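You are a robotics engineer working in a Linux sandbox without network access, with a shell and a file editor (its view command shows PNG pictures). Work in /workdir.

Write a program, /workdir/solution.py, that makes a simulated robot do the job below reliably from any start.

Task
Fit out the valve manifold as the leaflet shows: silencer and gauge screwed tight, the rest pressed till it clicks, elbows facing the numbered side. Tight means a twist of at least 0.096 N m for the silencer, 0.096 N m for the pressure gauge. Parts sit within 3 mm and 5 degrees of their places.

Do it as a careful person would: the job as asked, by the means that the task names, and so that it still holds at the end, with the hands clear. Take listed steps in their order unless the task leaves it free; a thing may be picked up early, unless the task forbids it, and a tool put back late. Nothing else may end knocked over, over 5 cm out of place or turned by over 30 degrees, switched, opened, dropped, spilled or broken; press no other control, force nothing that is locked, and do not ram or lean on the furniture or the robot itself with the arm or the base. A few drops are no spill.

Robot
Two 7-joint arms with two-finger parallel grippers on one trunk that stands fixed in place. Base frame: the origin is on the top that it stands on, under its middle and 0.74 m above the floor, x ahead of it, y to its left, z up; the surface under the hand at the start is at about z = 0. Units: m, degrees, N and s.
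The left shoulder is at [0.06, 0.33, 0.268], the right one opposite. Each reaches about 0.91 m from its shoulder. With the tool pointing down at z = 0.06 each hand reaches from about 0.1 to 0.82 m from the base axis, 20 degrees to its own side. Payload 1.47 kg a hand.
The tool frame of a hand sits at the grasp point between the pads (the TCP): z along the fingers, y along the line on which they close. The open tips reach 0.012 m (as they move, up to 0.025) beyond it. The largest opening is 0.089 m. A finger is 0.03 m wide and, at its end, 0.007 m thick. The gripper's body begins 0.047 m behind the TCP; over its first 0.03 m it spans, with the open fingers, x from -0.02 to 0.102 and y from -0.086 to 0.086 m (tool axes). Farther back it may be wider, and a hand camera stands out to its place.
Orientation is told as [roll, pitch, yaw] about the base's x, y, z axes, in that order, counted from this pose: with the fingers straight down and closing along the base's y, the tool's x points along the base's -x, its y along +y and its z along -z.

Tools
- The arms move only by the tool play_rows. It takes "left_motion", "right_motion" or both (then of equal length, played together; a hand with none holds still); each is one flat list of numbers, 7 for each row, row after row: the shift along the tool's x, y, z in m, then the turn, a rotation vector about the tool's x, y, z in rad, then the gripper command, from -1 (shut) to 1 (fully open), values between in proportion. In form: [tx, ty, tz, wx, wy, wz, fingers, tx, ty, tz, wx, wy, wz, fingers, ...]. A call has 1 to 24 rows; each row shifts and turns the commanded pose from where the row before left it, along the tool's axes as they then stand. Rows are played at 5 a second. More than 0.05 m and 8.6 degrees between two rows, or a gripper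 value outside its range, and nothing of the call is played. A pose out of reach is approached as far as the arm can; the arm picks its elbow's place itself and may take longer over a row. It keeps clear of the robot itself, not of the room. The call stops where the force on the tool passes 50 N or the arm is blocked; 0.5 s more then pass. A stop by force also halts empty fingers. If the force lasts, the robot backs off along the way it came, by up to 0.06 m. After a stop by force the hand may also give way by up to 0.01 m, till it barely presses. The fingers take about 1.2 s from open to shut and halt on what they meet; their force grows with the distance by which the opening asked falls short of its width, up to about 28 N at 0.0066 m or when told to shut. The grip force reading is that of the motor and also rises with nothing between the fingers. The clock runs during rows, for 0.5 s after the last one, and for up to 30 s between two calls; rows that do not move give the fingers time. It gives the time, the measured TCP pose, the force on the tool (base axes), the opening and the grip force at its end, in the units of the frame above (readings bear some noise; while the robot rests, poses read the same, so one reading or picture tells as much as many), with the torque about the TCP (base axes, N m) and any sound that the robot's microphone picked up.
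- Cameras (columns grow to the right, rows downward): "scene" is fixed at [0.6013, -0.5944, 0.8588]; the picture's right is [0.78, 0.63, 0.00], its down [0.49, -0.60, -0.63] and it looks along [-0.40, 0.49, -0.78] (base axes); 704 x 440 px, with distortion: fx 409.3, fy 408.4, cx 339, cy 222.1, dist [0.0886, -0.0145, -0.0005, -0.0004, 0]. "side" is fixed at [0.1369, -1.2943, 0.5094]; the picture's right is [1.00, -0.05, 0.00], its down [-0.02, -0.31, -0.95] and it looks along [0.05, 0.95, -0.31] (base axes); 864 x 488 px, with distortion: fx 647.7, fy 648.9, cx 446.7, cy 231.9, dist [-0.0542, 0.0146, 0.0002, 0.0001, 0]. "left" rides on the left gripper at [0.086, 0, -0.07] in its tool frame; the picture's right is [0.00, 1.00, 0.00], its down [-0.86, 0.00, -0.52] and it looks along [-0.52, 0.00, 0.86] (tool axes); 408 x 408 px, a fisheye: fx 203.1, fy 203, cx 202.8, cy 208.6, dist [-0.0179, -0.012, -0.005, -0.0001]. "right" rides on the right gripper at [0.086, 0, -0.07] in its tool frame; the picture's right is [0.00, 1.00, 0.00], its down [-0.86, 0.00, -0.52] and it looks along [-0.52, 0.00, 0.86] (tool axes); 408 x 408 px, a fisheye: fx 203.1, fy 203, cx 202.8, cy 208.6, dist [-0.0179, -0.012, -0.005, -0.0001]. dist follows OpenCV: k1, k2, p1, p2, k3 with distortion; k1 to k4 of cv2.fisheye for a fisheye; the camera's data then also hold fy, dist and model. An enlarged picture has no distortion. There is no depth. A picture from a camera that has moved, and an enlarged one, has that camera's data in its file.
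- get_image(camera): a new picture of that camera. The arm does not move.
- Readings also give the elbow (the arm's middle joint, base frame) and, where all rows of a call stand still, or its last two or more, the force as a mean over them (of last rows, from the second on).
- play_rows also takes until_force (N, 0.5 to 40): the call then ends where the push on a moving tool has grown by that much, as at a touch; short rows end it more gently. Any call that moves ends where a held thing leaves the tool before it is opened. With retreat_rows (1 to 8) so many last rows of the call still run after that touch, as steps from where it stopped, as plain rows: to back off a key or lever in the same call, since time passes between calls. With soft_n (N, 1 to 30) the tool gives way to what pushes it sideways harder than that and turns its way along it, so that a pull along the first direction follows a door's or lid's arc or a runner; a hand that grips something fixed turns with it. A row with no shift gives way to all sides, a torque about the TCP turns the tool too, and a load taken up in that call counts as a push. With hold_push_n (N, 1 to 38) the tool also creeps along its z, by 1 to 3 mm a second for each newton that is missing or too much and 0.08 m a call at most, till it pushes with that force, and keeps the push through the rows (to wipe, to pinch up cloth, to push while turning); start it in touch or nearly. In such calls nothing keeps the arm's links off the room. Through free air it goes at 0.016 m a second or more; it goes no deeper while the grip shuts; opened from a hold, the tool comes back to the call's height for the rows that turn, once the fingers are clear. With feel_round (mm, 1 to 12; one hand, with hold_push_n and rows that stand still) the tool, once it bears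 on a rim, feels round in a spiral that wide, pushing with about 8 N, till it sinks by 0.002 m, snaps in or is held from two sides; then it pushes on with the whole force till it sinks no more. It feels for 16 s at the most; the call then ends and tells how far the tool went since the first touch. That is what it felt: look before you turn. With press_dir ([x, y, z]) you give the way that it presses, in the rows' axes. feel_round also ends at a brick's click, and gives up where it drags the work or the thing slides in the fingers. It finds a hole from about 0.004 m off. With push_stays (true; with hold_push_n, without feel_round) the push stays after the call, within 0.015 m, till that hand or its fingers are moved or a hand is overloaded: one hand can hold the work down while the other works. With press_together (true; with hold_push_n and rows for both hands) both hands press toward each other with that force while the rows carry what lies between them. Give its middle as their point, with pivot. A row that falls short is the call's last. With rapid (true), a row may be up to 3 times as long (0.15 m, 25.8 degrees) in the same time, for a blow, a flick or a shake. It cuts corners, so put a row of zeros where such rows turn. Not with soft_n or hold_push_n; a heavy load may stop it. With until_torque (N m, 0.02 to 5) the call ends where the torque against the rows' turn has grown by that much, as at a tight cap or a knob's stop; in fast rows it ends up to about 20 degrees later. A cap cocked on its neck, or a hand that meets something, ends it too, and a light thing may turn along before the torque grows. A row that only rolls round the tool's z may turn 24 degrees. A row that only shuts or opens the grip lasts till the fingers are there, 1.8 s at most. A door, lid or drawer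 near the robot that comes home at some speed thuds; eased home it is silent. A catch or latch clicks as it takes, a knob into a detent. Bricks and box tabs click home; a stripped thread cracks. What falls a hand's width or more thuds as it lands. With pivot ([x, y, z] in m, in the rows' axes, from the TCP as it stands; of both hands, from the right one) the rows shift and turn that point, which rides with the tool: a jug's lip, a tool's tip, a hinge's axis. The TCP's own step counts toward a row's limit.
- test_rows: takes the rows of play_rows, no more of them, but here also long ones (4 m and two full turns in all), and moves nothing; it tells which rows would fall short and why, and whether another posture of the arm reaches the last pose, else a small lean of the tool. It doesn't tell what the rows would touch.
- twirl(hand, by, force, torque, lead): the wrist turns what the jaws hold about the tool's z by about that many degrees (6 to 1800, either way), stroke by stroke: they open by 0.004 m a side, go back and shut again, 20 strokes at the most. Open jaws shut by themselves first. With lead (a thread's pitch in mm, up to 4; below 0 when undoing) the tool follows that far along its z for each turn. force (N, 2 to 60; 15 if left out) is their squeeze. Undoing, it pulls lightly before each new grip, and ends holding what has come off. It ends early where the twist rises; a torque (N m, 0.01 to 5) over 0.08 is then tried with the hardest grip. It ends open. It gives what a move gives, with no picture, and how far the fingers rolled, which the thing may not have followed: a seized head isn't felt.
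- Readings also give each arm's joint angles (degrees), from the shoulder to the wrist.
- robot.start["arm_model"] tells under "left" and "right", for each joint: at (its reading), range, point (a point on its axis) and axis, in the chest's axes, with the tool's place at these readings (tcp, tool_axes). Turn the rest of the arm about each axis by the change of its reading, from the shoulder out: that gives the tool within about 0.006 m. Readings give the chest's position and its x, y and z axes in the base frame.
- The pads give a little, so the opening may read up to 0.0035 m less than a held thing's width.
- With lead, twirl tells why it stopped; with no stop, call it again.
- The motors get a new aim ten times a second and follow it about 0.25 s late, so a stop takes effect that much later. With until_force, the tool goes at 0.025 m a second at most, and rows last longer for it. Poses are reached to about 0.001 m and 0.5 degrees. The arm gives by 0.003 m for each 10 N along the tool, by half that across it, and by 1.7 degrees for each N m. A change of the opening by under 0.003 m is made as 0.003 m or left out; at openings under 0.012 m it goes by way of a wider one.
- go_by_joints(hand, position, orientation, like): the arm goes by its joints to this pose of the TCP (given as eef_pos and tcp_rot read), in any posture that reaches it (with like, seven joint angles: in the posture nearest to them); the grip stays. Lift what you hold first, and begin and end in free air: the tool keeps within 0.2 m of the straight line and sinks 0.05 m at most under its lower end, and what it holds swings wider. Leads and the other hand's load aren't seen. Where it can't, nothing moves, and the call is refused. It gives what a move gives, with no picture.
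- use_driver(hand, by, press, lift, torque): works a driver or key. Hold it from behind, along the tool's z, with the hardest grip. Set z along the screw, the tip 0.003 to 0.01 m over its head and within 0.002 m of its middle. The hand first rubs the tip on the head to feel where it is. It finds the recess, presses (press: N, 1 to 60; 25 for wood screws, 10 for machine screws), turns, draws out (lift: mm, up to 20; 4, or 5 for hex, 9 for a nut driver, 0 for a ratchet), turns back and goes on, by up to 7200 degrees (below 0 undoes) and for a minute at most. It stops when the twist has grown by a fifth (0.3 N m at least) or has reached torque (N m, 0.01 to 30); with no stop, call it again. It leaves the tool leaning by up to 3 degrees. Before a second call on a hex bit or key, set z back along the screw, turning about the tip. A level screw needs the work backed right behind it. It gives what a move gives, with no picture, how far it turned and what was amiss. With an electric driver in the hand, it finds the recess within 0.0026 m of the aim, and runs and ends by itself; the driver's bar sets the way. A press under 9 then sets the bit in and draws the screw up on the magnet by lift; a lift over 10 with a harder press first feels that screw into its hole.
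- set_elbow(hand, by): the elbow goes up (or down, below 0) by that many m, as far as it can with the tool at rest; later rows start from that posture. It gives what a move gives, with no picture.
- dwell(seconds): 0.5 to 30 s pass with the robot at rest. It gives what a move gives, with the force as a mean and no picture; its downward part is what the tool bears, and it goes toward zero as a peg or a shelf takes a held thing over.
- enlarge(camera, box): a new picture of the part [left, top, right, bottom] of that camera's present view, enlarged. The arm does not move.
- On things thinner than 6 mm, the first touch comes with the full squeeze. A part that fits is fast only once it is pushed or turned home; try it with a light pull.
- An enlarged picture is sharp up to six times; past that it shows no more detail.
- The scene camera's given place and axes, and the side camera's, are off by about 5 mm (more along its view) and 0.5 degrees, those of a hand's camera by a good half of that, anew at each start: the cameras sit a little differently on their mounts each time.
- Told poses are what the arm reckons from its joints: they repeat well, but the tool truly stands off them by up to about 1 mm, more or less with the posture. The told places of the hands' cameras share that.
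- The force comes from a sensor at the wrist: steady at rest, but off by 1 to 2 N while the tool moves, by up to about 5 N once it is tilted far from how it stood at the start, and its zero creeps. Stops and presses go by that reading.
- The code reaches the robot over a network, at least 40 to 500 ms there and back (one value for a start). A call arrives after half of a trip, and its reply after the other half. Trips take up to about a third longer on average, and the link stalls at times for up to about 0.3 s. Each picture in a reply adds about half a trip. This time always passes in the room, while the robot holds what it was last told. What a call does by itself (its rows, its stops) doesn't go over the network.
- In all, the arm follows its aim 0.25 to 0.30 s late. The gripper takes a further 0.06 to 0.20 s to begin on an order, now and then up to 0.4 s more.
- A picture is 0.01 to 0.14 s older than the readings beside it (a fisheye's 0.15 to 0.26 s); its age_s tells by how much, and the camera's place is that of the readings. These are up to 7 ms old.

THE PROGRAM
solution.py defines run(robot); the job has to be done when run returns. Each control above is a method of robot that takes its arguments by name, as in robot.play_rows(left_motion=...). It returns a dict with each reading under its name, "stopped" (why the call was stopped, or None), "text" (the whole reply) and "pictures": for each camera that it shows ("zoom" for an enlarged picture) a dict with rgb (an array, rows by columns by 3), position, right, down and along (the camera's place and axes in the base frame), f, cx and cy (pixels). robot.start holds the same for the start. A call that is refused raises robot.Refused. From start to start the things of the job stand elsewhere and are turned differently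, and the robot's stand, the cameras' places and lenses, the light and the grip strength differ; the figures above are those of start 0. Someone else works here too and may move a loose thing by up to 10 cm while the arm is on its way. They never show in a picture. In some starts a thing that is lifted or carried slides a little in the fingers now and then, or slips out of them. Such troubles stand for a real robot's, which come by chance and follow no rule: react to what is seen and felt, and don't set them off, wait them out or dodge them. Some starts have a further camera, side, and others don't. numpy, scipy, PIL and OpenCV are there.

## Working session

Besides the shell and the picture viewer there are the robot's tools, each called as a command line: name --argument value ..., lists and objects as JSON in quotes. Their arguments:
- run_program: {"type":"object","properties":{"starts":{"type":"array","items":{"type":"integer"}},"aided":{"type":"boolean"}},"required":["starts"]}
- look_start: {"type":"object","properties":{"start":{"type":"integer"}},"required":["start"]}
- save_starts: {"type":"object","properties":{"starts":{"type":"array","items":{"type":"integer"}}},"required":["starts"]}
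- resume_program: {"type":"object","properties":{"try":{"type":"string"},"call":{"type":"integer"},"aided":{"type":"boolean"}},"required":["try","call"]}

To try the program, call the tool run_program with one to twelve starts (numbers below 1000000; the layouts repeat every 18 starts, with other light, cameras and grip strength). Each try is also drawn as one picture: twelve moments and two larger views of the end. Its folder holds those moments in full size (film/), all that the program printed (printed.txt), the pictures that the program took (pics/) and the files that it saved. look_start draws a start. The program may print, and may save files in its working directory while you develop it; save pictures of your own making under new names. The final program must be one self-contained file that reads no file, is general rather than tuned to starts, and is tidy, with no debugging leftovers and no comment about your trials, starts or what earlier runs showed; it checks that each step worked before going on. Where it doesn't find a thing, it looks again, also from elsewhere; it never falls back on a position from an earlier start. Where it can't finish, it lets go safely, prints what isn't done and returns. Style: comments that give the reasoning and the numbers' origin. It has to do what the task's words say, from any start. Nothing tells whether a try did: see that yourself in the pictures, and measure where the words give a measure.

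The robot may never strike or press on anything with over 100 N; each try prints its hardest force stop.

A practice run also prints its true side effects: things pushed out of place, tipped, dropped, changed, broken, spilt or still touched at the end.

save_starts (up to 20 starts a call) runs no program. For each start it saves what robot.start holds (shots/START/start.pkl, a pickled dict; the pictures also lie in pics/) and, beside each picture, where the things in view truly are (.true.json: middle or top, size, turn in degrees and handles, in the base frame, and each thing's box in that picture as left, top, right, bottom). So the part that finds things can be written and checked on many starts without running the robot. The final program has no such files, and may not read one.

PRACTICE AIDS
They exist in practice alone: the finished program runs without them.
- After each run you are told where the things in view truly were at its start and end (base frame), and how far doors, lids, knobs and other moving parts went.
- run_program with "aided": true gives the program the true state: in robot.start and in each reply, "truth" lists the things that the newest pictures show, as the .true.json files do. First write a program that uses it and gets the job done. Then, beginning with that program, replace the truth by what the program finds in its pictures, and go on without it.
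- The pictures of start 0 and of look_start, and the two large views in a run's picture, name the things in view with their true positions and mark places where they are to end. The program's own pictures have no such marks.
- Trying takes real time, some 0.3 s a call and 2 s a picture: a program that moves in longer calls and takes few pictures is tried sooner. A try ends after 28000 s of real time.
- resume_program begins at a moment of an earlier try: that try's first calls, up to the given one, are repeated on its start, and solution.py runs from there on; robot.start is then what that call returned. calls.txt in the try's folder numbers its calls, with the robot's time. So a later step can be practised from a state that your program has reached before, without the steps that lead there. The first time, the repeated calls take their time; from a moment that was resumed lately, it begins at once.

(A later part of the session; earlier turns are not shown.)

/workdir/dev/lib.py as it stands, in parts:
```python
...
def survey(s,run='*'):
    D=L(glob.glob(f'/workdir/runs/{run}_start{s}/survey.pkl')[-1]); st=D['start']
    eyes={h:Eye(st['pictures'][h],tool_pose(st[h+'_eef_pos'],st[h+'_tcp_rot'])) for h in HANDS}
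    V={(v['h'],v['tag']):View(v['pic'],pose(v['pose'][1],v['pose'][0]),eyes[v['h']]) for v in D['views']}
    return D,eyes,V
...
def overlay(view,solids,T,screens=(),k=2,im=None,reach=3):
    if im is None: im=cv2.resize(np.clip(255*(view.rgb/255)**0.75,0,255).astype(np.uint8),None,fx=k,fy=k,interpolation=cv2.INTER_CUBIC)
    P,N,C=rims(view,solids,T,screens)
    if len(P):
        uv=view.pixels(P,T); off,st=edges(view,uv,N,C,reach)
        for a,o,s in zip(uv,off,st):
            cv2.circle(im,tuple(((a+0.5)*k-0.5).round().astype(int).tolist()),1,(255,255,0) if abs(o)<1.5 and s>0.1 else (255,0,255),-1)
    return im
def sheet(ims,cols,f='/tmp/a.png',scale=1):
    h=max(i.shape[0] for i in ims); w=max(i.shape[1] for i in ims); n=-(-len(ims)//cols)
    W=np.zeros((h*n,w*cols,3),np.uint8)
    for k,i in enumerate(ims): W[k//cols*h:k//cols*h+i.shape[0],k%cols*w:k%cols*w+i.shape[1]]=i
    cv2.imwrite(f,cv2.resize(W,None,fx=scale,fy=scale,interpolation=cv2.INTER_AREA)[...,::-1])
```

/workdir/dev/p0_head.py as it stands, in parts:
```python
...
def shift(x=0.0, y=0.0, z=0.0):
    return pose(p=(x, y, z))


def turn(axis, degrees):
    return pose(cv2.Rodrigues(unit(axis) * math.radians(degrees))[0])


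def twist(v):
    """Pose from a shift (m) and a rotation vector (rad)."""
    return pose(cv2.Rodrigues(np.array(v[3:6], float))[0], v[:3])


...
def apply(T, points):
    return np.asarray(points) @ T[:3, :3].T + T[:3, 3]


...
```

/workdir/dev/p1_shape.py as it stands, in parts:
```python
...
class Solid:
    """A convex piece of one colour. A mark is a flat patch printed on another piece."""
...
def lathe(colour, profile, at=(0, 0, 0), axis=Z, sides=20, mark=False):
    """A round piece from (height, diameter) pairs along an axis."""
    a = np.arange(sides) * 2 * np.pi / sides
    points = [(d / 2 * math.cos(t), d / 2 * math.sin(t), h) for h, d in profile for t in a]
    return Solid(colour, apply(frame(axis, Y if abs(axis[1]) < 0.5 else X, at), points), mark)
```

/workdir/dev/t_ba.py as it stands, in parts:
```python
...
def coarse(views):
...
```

```bash
cd /workdir; cat dev/kin0.py dev/base2.py dev/e7.py dev/t_fin.py dev/t_ba.py
```

```text
def rot(axis, deg):
    x, y, z = np.asarray(axis, float) / np.linalg.norm(axis)
    K = np.array([[0, -z, y], [z, 0, -x], [-y, x, 0]])
    a = math.radians(deg)
    return np.eye(3) + math.sin(a) * K + (1 - math.cos(a)) * K @ K
def rotvec(R): return cv2.Rodrigues(R)[0].ravel()
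X,Y,Z=np.eye(3)
class Chain:
    def __init__(s, start, h):
        m=start['arm_model'][h]; c=np.array(start['chest position'])
        s.at=np.array(m['at']); s.range=np.array(m['range']); s.point=np.array(m['point'])+c
        s.axis=np.array(m['axis']); s.tcp=np.array(m['tcp'])+c
        s.R=Rot.from_matrix(np.array(m['tool_axes']).T).as_matrix(); s.sign=1 if h=='left' else -1
    def fk(s,q):
        R=np.eye(3); t=np.zeros(3); P=[];A=[]
        for p,a,d in zip(s.point,s.axis,q-s.at):
            P.append(R@p+t); A.append(R@a)
            Q=rot(a,d); t=t+R@(p-Q@p); R=R@Q
        return R@s.tcp+t, R@s.R, np.array(P), np.array(A)
    def ik(s,p,R,q=None):
        if q is None:
            d=p-0.25*R[:,2]-s.point[0]
            q=np.array([-s.sign*math.degrees(math.atan2(d[1],d[0])),0,0,120,0,60,0.])
        q=np.array(q,float); free=[0,1,3,4,5,6]
        for i in range(60):
            pp,RR,P,A=s.fk(q); e=np.r_[p-pp,0.3*rotvec(R@RR.T)]
            if np.linalg.norm(e)<2e-4: return q
            J=np.vstack([np.cross(A,pp-P).T,0.3*A.T])[:,free]
            dq=np.degrees(J.T@np.linalg.solve(J@J.T+1e-4*np.eye(6),e))
            q[free]+=dq*min(1,30/np.abs(dq).max())
        return None
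def frame(z,x):
    z=np.array(z,float)/np.linalg.norm(z); x=np.array(x,float); x=x-z*(x@z); x/=np.linalg.norm(x)
    return np.stack([x,np.cross(z,x),z],1)
def cam_in_tool(st,h):
    p=np.array(st[h+'_eef_pos']); R=rpy2R(st[h+'_tcp_rot']); c=st['pictures'][h]
    return R.T@(c['position']-p), R.T@np.stack([c['right'],c['down'],c['along']],1)
def camnow(b,h):
    t,C=cam_in_tool(b.r.start,h); p,R=b.pose(h); c=dict(b.r.start['pictures'][h]); M=R@C
    c.update(position=p+R@t,right=M[:,0],down=M[:,1],along=M[:,2]); return c
def zoom(b,h,P,half,name):
    c=camnow(b,h); P=np.array(P,float); uv=project(c,P); d=np.linalg.norm(P-c['position']); s=max(20,c['f']*half/d)
    box=[int(max(0,uv[0]-s)),int(max(0,uv[1]-s)),int(min(407,uv[0]+s)),int(min(407,uv[1]+s))]
    r=b.r.enlarge(camera=h,box=box); b.save(name,r['pictures']['zoom']); print(name,box,r['pictures']['zoom']['f']); return r['pictures']['zoom']
def view(b,h,P,dist,rpy):
    # camera axis through P
    R=rpy2R(rpy); t,C=cam_in_tool(b.r.start,h)
    a=R@np.array([-0.34,0,0.94])
    b.move(h,np.array(P)-a*dist-R@t,R)
    print(b.last[h+'_eef_pos'],b.last[h+'_tcp_rot'],b.last[h+'_joint angles'])
def run(robot):
    b=B(robot); ch={h:Chain(robot.start,h) for h in ('left','right')}
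    D={'start':{k:v for k,v in robot.start.items()},'views':[]}
    def shot(h,tag,box=None):
        r=robot.get_image(camera=h) if box is None else robot.enlarge(camera=h,box=box)
        D['views'].append(dict(h=h,tag=tag,pic=r['pictures'][h if box is None else 'zoom'],pose=b.pose(h),q=b.last[h+'_joint angles'],w=b.last[h+'_grip_width']))
    def gj(h,p,R):
        q=ch[h].ik(np.array(p,float),R); q[6]=(q[6]+180)%360-180; t=time.time(); t0=b.last['t']
        try:
            b.last=robot.go_by_joints(hand=h,position=[float(x) for x in p],orientation=[float(x) for x in R2rpy(R)],like=[float(x) for x in q])
            print(h,'real %.1f sim %.1f'%(time.time()-t,b.last['t']-t0),q.round(0),b.last[h+'_joint angles'],b.last[h+'_eef_pos'],b.last[h+'_tcp_rot'],b.last['stopped'])
        except robot.Refused as e: print('refused',e)
    gj('right',[0.25,-0.55,0.25],rpy2R([0,0,-180]))
    for h,s in (('left',1),('right',-1)):
        for k,yaw in enumerate((45,135,225)):
            gj(h,[0.30,0.03,0.2],rpy2R([0,0,s*yaw]))
            shot(h,'mid%d'%k); shot(h,'zoom%d'%k,[88,30,318,260])
        shot(h,'fingers',[95,150,311,366])
        gj(h,[0.33,0.20,0.1],rpy2R([0,0,s*135]))
        b.grip[h]=-1
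        for p in ([0.34,0.16,0.075],[0.33,0.25,0.075]):
            b.move(h,p); t0=b.last['t']; t=time.time(); b.move(h,np.array(p)-[0,0,0.06],until_force=2); print('touch',b.last['t']-t0,time.time()-t,b.last[h+'_eef_pos'],b.last[h+'_contact_force'],b.last['stopped'])
            b.move(h,p)
        b.move(h,[0.33,0.2,0.15],g=1)
        if h=='left': gj(h,[0.25,0.55,0.25],rpy2R([0,0,180]))
    gj('right',[0.62,-0.42,0.15],rpy2R([0,0,-90]))
    gj('right',[0.40,0.0,0.1],rpy2R([0,0,-90]))
    pickle.dump(D,open('survey.pkl','wb'))
exec(open('/workdir/dev/lib.py').read())
def finger(hw=16,th=6.3,th2=13,r=3.5,step=9,r2=3.5):
    def plate(y0,y1,z1,r):
        out=[(s*hw,-40) for s in (-1,1)]+[(s*(hw-r+r*math.cos(t)),z1-r+r*math.sin(t)) for s in (-1,1) for t in np.linspace(0,np.pi/2,4)]
        return Solid(DARK,[(x,y,z) for x,z in out for y in (y0,y1)])
    return [plate(0,th,0,r),plate(th-1,th2,-step,r2)]
F=finger()
st=L('shots/1/start.pkl'); eye=Eye(st['pictures']['right'],tool_pose(st['right_eef_pos'],st['right_tcp_rot']))
p=L('runs/003_start1/manz.pkl'); v=View(p,np.eye(4),eye)
def sights(v,F,w=0.0887): return [(v,F,(lambda x,s=s: inv(v.eye.mount@twist(x))@turn(Z,90-90*s)@shift(0,w/2,0.012)),[]) for s in (1,-1)]
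x,sh=fit(sights(v,F),[.003]*3+[.005]*3,[12,8,4,2]); print((x[:3]*1000).round(2),np.degrees(x[3:]).round(2),sh)
v.rgb=np.clip(v.rgb*2.5,0,255)
im=None
for _,_,pl,_ in sights(v,F): im=overlay(v,F,pl(x),k=5,im=im)
sheet([im[1250:,:700],im[1250:,1340:]],2)
exec(open('/workdir/dev/lib.py').read())
def manifold(g):
    Lh,Dh,H,pitch,gx,gl,gw,hy,px=g
    S=[box(LIGHT,(-Dh,Dh),(-Lh,Lh),(-0.01,0),mark=True)]
    for k in range(-2,3):
        S.append(box(DARK,(gx-gl,gx+gl),(k*pitch-gw,k*pitch+gw),(0,0.3),mark=True))
    for s in (-1,1): S.append(lathe(DARK,[(0,13),(0.01,13)],(0,s*hy,0),mark=True))
    return S
g=[171,58,32,45,19.5,34,9,144,-45]
S=manifold(g)
def coarse(views):
    res=0.002; jj,ii=np.meshgrid(np.arange(600),np.arange(220)); P=np.stack([0.08+ii*res,-0.6+jj*res,0*ii+0.032],-1)
    acc=np.zeros((220,600),np.float32)
    for v in views:
        uv=v.pixels(P); c=v.eye.classes(v.sample(uv)); ok=v.inside(uv)&(uv[...,1]<235)
        acc+=ok*(c[...,LIGHT]-c[...,DARK])
    t=np.ones((58,171),np.float32)
    for k in range(-2,3): t[int(29+(19.5-34)/2):int(29+(19.5+34)/2),int(85.5+k*22.5-4.5):int(85.5+k*22.5+4.5)]=-3
    r=cv2.matchTemplate(acc,t,cv2.TM_CCORR); i,j=np.unravel_index(r.argmax(),r.shape)
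    return shift(0.08+(i+28.5)*res,-0.6+(j+85)*res,0.032)
if __name__=='__main__':
  ims=[]
  for s in (20,25,26,27,32,33):
    D,eyes,V=survey(s)
    for h in HANDS:
        M=coarse([V[h,'mid%d'%k] for k in range(3)])
        vs=[V[h,t] for t in ('mid0','mid1','mid2','side','zoom0','zoom1','zoom2')]
        def sights(vs): return [(v,S,(lambda x,v=v: inv(v.tool@v.eye.mount@twist(x[6:]))@M@twist(x[:6])),[]) for v in vs]
        sig=[.01,.01,.01,.002,.002,.03]+[.0025]*3+[.005]*3
        t=time.time(); x,sh=fit(sights(vs),sig,[6,4,3,2,2])
        MM_=M@twist(x[:6])
        print(s,h,eyes[h].mat.round(0),(MM_[:3,3]*1000).round(1),np.degrees(rotvec(MM_)).round(2),'cam',(x[6:9]*1000).round(1),np.degrees(x[9:]).round(2),round(sh,2),round(time.time()-t,2))
        if s in (20,33) and h=='right':
            for v,_,pl,_ in sights(vs)[4:]: ims.append(overlay(v,S,pl(x)))
  sheet(ims,3,scale=0.6)
```

```bash
cd /workdir; cat dev/base.py dev/e6.py; ls runs/004_start1 runs/004_start1/pics | head -80; cat shots/1/pics/*scene*.true.json 2>/dev/null | head -50; ls shots/1 shots/1/pics
```

```text
import math, time, pickle
import numpy as np
import cv2
from scipy.spatial.transform import Rotation as Rot

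R0 = np.diag([-1.0, 1.0, -1.0])
def rpy2R(rpy): return Rot.from_euler('xyz', rpy, degrees=True).as_matrix() @ R0
def R2rpy(R): return Rot.from_matrix(R @ R0).as_euler('xyz', degrees=True)

class B:
    def __init__(s, robot):
        s.r = robot; s.last = robot.start; s.grip = {'left':1.0,'right':1.0}; s.n=0
    def pose(s, h):
        return np.array(s.last[h+'_eef_pos']), rpy2R(s.last[h+'_tcp_rot'])
    def rows(s, p0, Ra, p1, Rb, g, step=0.045, ang=8.0, nmin=1):
        rv = Rot.from_matrix(Ra.T @ Rb).as_rotvec()
        n = max(nmin, int(math.ceil(max(np.linalg.norm(p1-p0)/step, np.degrees(np.linalg.norm(rv))/ang))))
        out=[]; R=Ra
        for i in range(n):
            out.append(list(R.T @ ((p1-p0)/n)) + list(rv/n) + [g])
            R = R @ Rot.from_rotvec(rv/n).as_matrix()
        return out
    def play(s, h, rows, **kw):
        for i in range(0, len(rows), 24):
            s.last = s.r.play_rows(**{h+'_motion':[float(x) for r in rows[i:i+24] for x in r]}, **kw)
            if s.last['stopped']: print('STOP', s.last['stopped']); break
        return s.last
    def move(s, h, p, R=None, g=None, step=0.045, **kw):
        p0,Ra = s.pose(h)
        if g is not None: s.grip[h]=g
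        return s.play(h, s.rows(p0,Ra,np.array(p,float),Ra if R is None else R,s.grip[h],step), **kw)
    def save(s, name, pic):
        pickle.dump(pic, open(name+'.pkl','wb'))
        cv2.imwrite(name+'.png', pic['rgb'][...,::-1])
def run(robot):
    b=B(robot); ch={h:Chain(robot.start,h) for h in ('left','right')}
    def jrows(h,p,R,n=None):
        c=ch[h]; p0,Ra=b.pose(h); p=np.array(p,float)
        q0=c.ik(p0,Ra); q1=c.ik(p,R)
        q0[6]+=360*round((b.last[h+'_joint angles'][6]-q0[6])/360); q1[6]=(q1[6]+180)%360-180
        rows=[]; pa=p0; n=int(max(abs(q1[6]-q0[6])/8,np.linalg.norm(p-p0)/0.04))+1
        for i in range(1,n+1):
            Rb=c.fk(q0+(q1-q0)*i/n)[1] if i<n else R; pb=p0+(p-p0)*i/n
            rows+=b.rows(pa,Ra,pb,Rb,1,0.049,8.5); pa,Ra=pb,Rb
        return rows
    def both(l,r):
        n=max(len(l),len(r)); l=l+[[0]*6+[1]]*(n-len(l)); r=r+[[0]*6+[1]]*(n-len(r))
        for i in range(0,n,24):
            b.last=robot.play_rows(left_motion=[float(x) for w in l[i:i+24] for x in w],right_motion=[float(x) for w in r[i:i+24] for x in w])
    D={'start':{k:v for k,v in robot.start.items()},'views':[]}
    def shot(h,tag,box=None):
        r=robot.get_image(camera=h) if box is None else robot.enlarge(camera=h,box=box)
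        D['views'].append(dict(h=h,tag=tag,pic=r['pictures'][h if box is None else 'zoom'],pose=b.pose(h),q=b.last[h+'_joint angles'],truth=r.get('truth')))
    both(jrows('left',[0.36,0.55,0.3],rpy2R([0,0,90])),jrows('right',[0.36,-0.55,0.3],rpy2R([0,0,-90])))
    shot('left','outer'); shot('right','outer')
    for h,s in (('left',1),('right',-1)):
        b.play(h,jrows(h,[0.30,s*0.03,0.26],rpy2R([0,0,s*45])))
        for k in range(3):
            if k: b.play(h,[[0,0,0,0,0,-s*math.radians(22.5),1]]*4)
            shot(h,'mid%d'%k); shot(h,'zoom%d'%k,[88,30,318,260])
        b.play(h,jrows(h,[0.33,s*0.36,0.3],rpy2R([0,0,s*180])))
        shot(h,'side')
    pickle.dump(D,open('survey.pkl','wb'))
runs/004_start1:
calls.txt
elb.pkl
elb.png
film
film.png
gau.pkl
gau.png
h0.pkl
h0.png
l2.pkl
l2.png
l3.pkl
l3.png
l4.pkl
l4.png
l8.pkl
l8.png
m0.pkl
m0.png
m1.pkl
m1.png
m2.pkl
m2.png
m3.pkl
m3.png
m4.pkl
m4.png
p0.pkl
p0.png
pics
printed.txt
sil.pkl
sil.png
solution.py
v0.pkl
v0.png
v1.pkl
v1.png
v2.pkl
v2.png
v3.pkl
v3.png
v4.pkl
v4.png
v5.pkl
v5.png

runs/004_start1/pics:
000_left.json
000_left.png
000_right.json
000_right.png
000_scene.json
000_scene.png
000_side.json
000_side.png
005_zoom.json
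005_zoom.png
006_zoom.json
006_zoom.png
008_zoom.json
008_zoom.png
009_zoom.json
009_zoom.png
012_zoom.json
012_zoom.png
013_zoom.json
013_zoom.png
015_zoom.json
015_zoom.png
018_zoom.json
018_zoom.png
020_zoom.json
020_zoom.png
021_zoom.json
021_zoom.png
024_zoom.json
024_zoom.png
026_zoom.json
{"time_s": 0.0, "things": [{"name": "solenoid valve", "centre": [0.264, 0.325, 0.01], "size": [0.02, 0.072, 0.046], "yaw": -72.0, "tilt": 90, "foot_top_z": [0.0, 0.02], "box": [197, 110, 222, 138]}, {"name": "solenoid valve", "centre": [0.161, 0.446, 0.01], "size": [0.02, 0.072, 0.046], "yaw": 17.0, "tilt": 90, "foot_top_z": [0.0, 0.02], "box": [137, 96, 169, 115]}, {"name": "solenoid valve", "centre": [0.433, 0.263, 0.01], "size": [0.02, 0.072, 0.046], "yaw": 130.0, "tilt": 90, "foot_top_z": [0.0, 0.02], "box": [273, 108, 296, 134]}, {"name": "blanking plate", "centre": [0.457, 0.458, 0.009], "size": [0.02, 0.072, 0.018], "yaw": -76.0, "tilt": 0, "foot_top_z": [0.0, 0.018], "box": [252, 70, 280, 89]}, {"name": "solenoid valve", "centre": [0.458, 0.126, 0.01], "size": [0.02, 0.072, 0.046], "yaw": 98.0, "tilt": 90, "foot_top_z": [0.0, 0.02], "box": [301, 135, 327, 166]}, {"name": "elbow fitting", "centre": [0.171, 0.076, 0.007], "size": [0.014, 0.029, 0.042], "yaw": 97.0, "tilt": 90, "foot_top_z": [0.0, 0.014], "box": [179, 194, 201, 212]}, {"name": "elbow fitting", "centre": [0.547, -0.317, 0.007], "size": [0.014, 0.029, 0.042], "yaw": 22.0, "tilt": 90, "foot_top_z": [0.0, 0.014], "box": [453, 270, 482, 288]}, {"name": "elbow fitting", "centre": [0.203, -0.366, 0.007], "size": [0.014, 0.029, 0.042], "yaw": 40.0, "tilt": 90, "foot_top_z": [0.0, 0.014], "box": [270, 368, 304, 391]}, {"name": "elbow fitting", "centre": [0.457, -0.045, 0.007], "size": [0.014, 0.029, 0.042], "yaw": 122.0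, "tilt": 90, "foot_top_z": [0.0, 0.014], "box": [340, 191, 355, 208]}, {"name": "port stopper", "centre": [0.203, 0.02, 0.007], "size": [0.014, 0.014, 0.034], "yaw": 46.0, "tilt": 90, "foot_top_z": [0.0, 0.014], "box": [209, 208, 222, 224]}, {"name": "pressure gauge", "centre": [0.41, -0.131, 0.02], "size": [0.04, 0.04, 0.039], "yaw": -70.0, "tilt": 0, "foot_top_z": [0.0, 0.039], "box": [337, 215, 359, 239]}, {"name": "silencer", "centre": [0.219, -0.021, 0.008], "size": [0.02, 0.017, 0.044], "yaw": 143.0, "tilt": 92, "foot_top_z": [-0.001, 0.018], "box": [223, 216, 238, 236]}, {"name": "leaflet", "centre": [0.65, -0.063, 0.133], "size": [0.42, 0.193, 0.265], "yaw": -91.0, "tilt": 0, "foot_top_z": [0.0, 0.265], "box": [354, 6, 571, 265]}]}shots/1:
pics
start.pkl

shots/1/pics:
000_left.json
000_left.png
000_left.true.json
000_right.json
000_right.png
000_right.true.json
000_scene.json
000_scene.png
000_scene.true.json
000_side.json
000_side.png
000_side.true.json
```

View /workdir/start0/pics/000_scene.png

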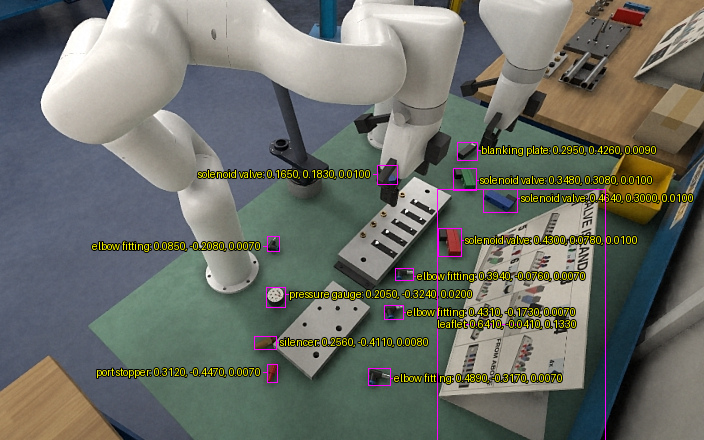

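```bash
cd /workdir; cat dev/mont.py; python3 dev/mont.py /tmp/a.png 5 0.95 0 runs/004_start1/{v0,v1,v2,v3,v4,v5,p0,elb,sil,gau,h0,m0,m1,m2,m3}.png
```

```text
import sys
from PIL import Image
# usage: mont.py out cols scale rot files...
out,cols,scale,rot=sys.argv[1],int(sys.argv[2]),float(sys.argv[3]),int(sys.argv[4])
ims=[Image.open(f).convert('RGB') for f in sys.argv[5:]]
ims=[i.rotate(rot,expand=True).resize((int(i.width*scale),int(i.height*scale)),Image.LANCZOS) for i in ims]
w=max(i.width for i in ims);h=max(i.height for i in ims)
W=Image.new('RGB',(w*cols,h*((len(ims)+cols-1)//cols)))
for k,i in enumerate(ims): W.paste(i,((k%cols)*w,(k//cols)*h))
W.save(out)
```

View /tmp/a.png

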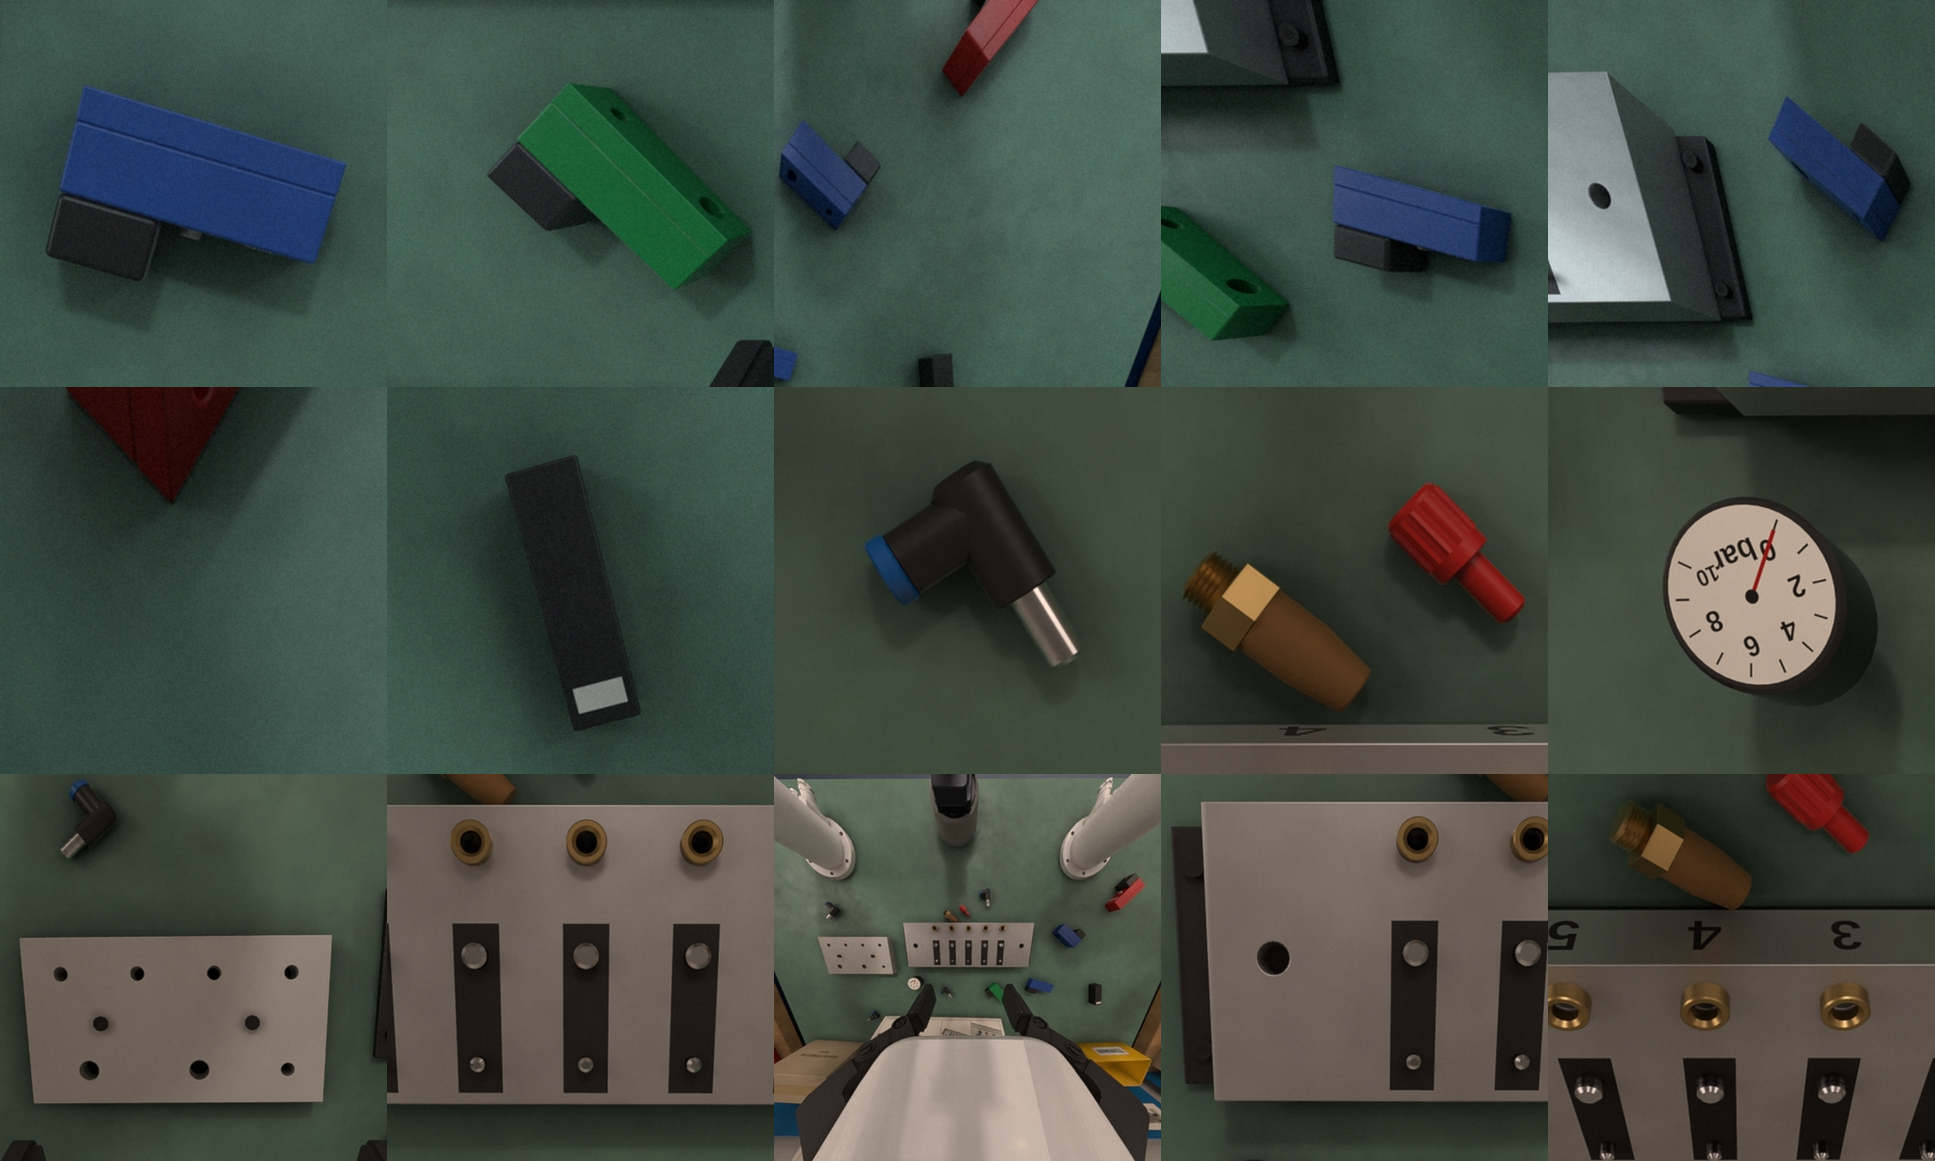

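```bash
cd /workdir; cat > /tmp/t.py <<'E'
exec(open('/workdir/dev/lib.py').read())
ims=[]
for s in (45,63):
    D,eyes,V=survey(s)
    for h in HANDS:
        v=V[h,'fingers']; print({k:(np.round(x,4) if not isinstance(x,str) else x) for k,x in v.data.items() if k!='rgb'})
        ims.append(cv2.resize(np.clip(255*(v.rgb/255)**0.55,0,255).astype(np.uint8),None,fx=1.8,fy=1.8,interpolation=cv2.INTER_CUBIC))
    print(eyes['left'].mount.round(4), eyes['left'].lens)
sheet(ims,2)
E
python3 /tmp/t.py
```

```text
{'position': array([0.3624, 0.0923, 0.2696]), 'right': array([ 0.7048, -0.7094,  0.0024]), 'down': array([-0.6079, -0.6022,  0.5175]), 'along': array([-0.3658, -0.3662, -0.8556]), 'f': np.float64(246.6), 'cx': np.float64(203.2), 'cy': np.float64(96.1), 'age_s': np.float64(0.157)}
{'position': array([ 0.3618, -0.0321,  0.2705]), 'right': array([-0.7046, -0.7096,  0.0021]), 'down': array([-0.6072,  0.6046,  0.5155]), 'along': array([-0.367 ,  0.362 , -0.8569]), 'f': np.float64(246.6), 'cx': np.float64(203.2), 'cy': np.float64(96.1), 'age_s': np.float64(0.169)}
[[-5.000e-04 -8.558e-01 -5.174e-01  8.600e-02]
 [ 1.000e+00 -4.000e-04 -2.000e-04  9.000e-04]
 [-0.000e+00 -5.174e-01  8.558e-01 -7.050e-02]
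 [ 0.000e+00  0.000e+00  0.000e+00  1.000e+00]] {'position': array([0.259 , 0.1863, 0.4173]), 'right': array([5.e-04, 1.e+00, 0.e+00]), 'down': array([ 8.549e-01, -4.000e-04,  5.189e-01]), 'along': array([ 5.189e-01, -2.000e-04, -8.549e-01]), 'f': 203.1, 'cx': 202.8, 'cy': 208.6, 'fy': 203.0, 'dist': array([-0.0179, -0.012 , -0.005 , -0.0001]), 'model': 'fisheye', 'age_s': 0.161}
{'position': array([0.3611, 0.0899, 0.2699]), 'right': array([ 7.058e-01, -7.084e-01,  1.000e-04]), 'down': array([-0.6067, -0.6043,  0.5165]), 'along': array([-0.3658, -0.3645, -0.8563]), 'f': np.float64(246.6), 'cx': np.float64(203.2), 'cy': np.float64(96.1), 'age_s': np.float64(0.233)}
{'position': array([ 0.3605, -0.03  ,  0.2699]), 'right': array([-0.7031, -0.7111, -0.0028]), 'down': array([-0.6083,  0.5995,  0.5203]), 'along': array([-0.3682,  0.3674, -0.854 ]), 'f': np.float64(246.6), 'cx': np.float64(203.2), 'cy': np.float64(96.1), 'age_s': np.float64(0.221)}
[[ 0.0011 -0.8561 -0.5168  0.0862]
 [ 1.      0.      0.0021 -0.0013]
 [-0.0018 -0.5169  0.8561 -0.0704]
 [ 0.      0.      0.      1.    ]] {'position': array([0.313 , 0.2326, 0.4076]), 'right': array([-0.0011,  1.    ,  0.0018]), 'down': array([0.8551, 0.    , 0.5183]), 'along': array([ 0.5183,  0.0021, -0.8551]), 'f': 203.1, 'cx': 202.8, 'cy': 208.6, 'fy': 203.0, 'dist': array([-0.0179, -0.012 , -0.005 , -0.0001]), 'model': 'fisheye', 'age_s': 0.236}
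```

View /tmp/a.png

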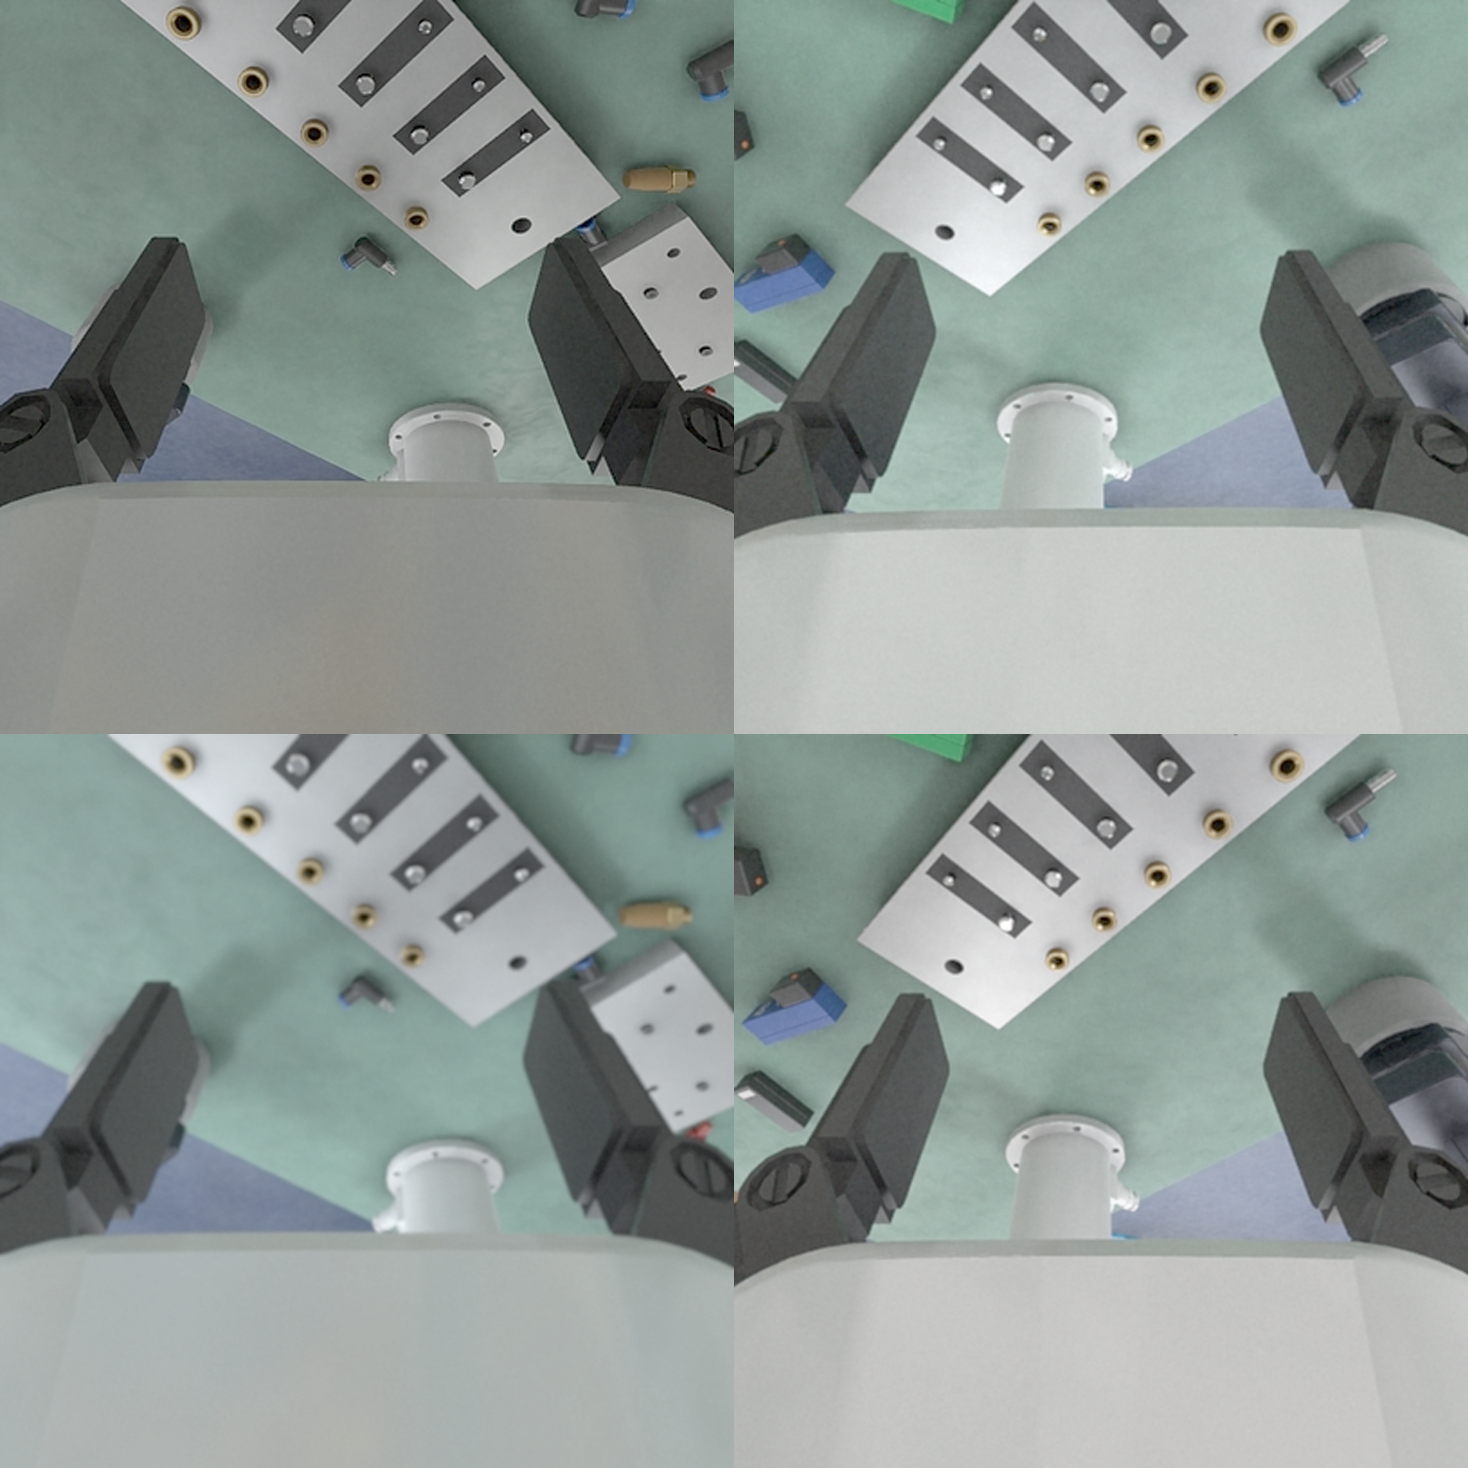

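```bash
cd /workdir; cat > dev/t_fin2.py <<'E'
exec(open('/workdir/dev/t_ba.py').read().split("if __name__")[0])
from scipy.optimize import least_squares
def rounded(hw,y0,y1,z1,r,z0=-38):
    out=[(s*hw,z0) for s in (-1,1)]+[(s*(hw-r+r*math.cos(t)),z1-r+r*math.sin(t)) for s in (-1,1) for t in np.linspace(0,np.pi/2,4)]
    return Solid(DARK,[(x,y,z) for x,z in out for y in (y0,y1)])
def hand(g,w):
    ph,pz,pr,pt,hw,tz,r,th,bx,bz,dw=g
    F=[rounded(ph,0,pt+0.5,pz,pr,-36),rounded(hw,pt,th,tz,r,-36)]
    out=[]
    for s in (1,-1):
        T=turn(Z,90-90*s)@shift(0,w/2+dw*MM,0.012)
        out+=[Solid(DARK,apply(T,f.points)/MM) for f in F]
    out.append(box(LIGHT,(bx-20,bx),(-24,24),(bz-30,bz)))
    return out
g0=np.array([15,-1,3,2,16,0,3.5,6.3,25,-47,0.])
def model_man(g):
    Lh,Dh,pitch,gx,gl,gw,hy,hd,px,pd,ph=g
    S=[box(LIGHT,(-Dh,Dh),(-Lh,Lh),(-0.01,0),mark=True)]
    for k in range(-2,3):
        S.append(box(DARK,(gx-gl,gx+gl),(k*pitch-gw,k*pitch+gw),(0,0.3),mark=True))
        S.append(lathe(BRASS,[(0,pd),(ph,pd)],(px,k*pitch,0)))
    for s in (-1,1): S.append(lathe(DARK,[(0,hd),(0.01,hd)],(0,s*hy,0),mark=True))
    return S
gm=[175,60,45,20,34.5,9.2,148,13,-45,16,6]
if __name__=='__main__':
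  S=model_man(gm); ims=[]
  for s in (45,63):
    D,eyes,V=survey(s)
    for h in HANDS:
        M=coarse([V[h,'mid%d'%k] for k in range(3)])
        vs=[V[h,t] for t in ('mid0','mid1','mid2','zoom0','zoom1','zoom2')]
        def sights(vs): return [(v,S,(lambda x,v=v: inv(v.tool@twist(x[6:])@v.eye.mount)@M@twist(x[:6])),[]) for v in vs]
        sig=[.01,.01,.0003,.002,.002,.03]+[.004]*3+[.005]*3
        x,sh=fit(sights(vs),sig,[6,4,3,2,2])
        m=twist(x[6:])@eyes[h].mount
        print(s,h,'BA  ',(m[:3,3]*1000).round(2),np.degrees(x[9:]).round(2),round(sh,2),((M@twist(x[:6]))[:3,3]*1000).round(1))
        v=V[h,'fingers']; w=[d['w'] for d in D['views'] if d['h']==h and d['tag']=='fingers'][0]
        H=hand(g0,w); pl=lambda x: inv(twist(x)@eyes[h].mount)
        x,sh=fit([(v,H,pl,[])],[.004]*3+[.005]*3,[14,10,6,3,2,2])
        m=twist(x)@eyes[h].mount
        print(s,h,'fing',(m[:3,3]*1000).round(2),np.degrees(x[3:]).round(2),round(sh,2),w)
        v.rgb=255*(v.rgb/255)**0.7
        ims.append(overlay(v,H,pl(x),k=3)[330:900])
  sheet(ims,1,scale=0.8)
E
python3 dev/t_fin2.py
```

```text
45 left BA   [ 83.6    0.55 -73.92] [ 0.25 -0.08  0.01] 0.9 [300.   29.7  32. ]
45 left fing [ 83.37   0.22 -73.15] [ 0.09 -0.03 -0.03] 0.53 0.0888
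45 right BA   [ 86.1    1.46 -72.59] [-0.25  0.08 -0.  ] 0.91 [299.6  29.2  32. ]
45 right fing [ 86.01   0.7  -71.34] [-0.15  0.03  0.09] 0.49 0.0888
63 left BA   [ 85.02   1.55 -72.61] [ 0.07 -0.05  0.01] 0.89 [300.2  30.1  32. ]
63 left fing [ 84.49   1.58 -71.88] [ 0.02 -0.01  0.02] 0.57 0.0888
63 right BA   [ 90.24  -0.6  -73.57] [ 0.26 -0.08  0.02] 0.9 [300.6  28.9  32. ]
63 right fing [ 90.19  -1.68 -73.49] [-0.03  0.02  0.04] 0.47 0.0888
```

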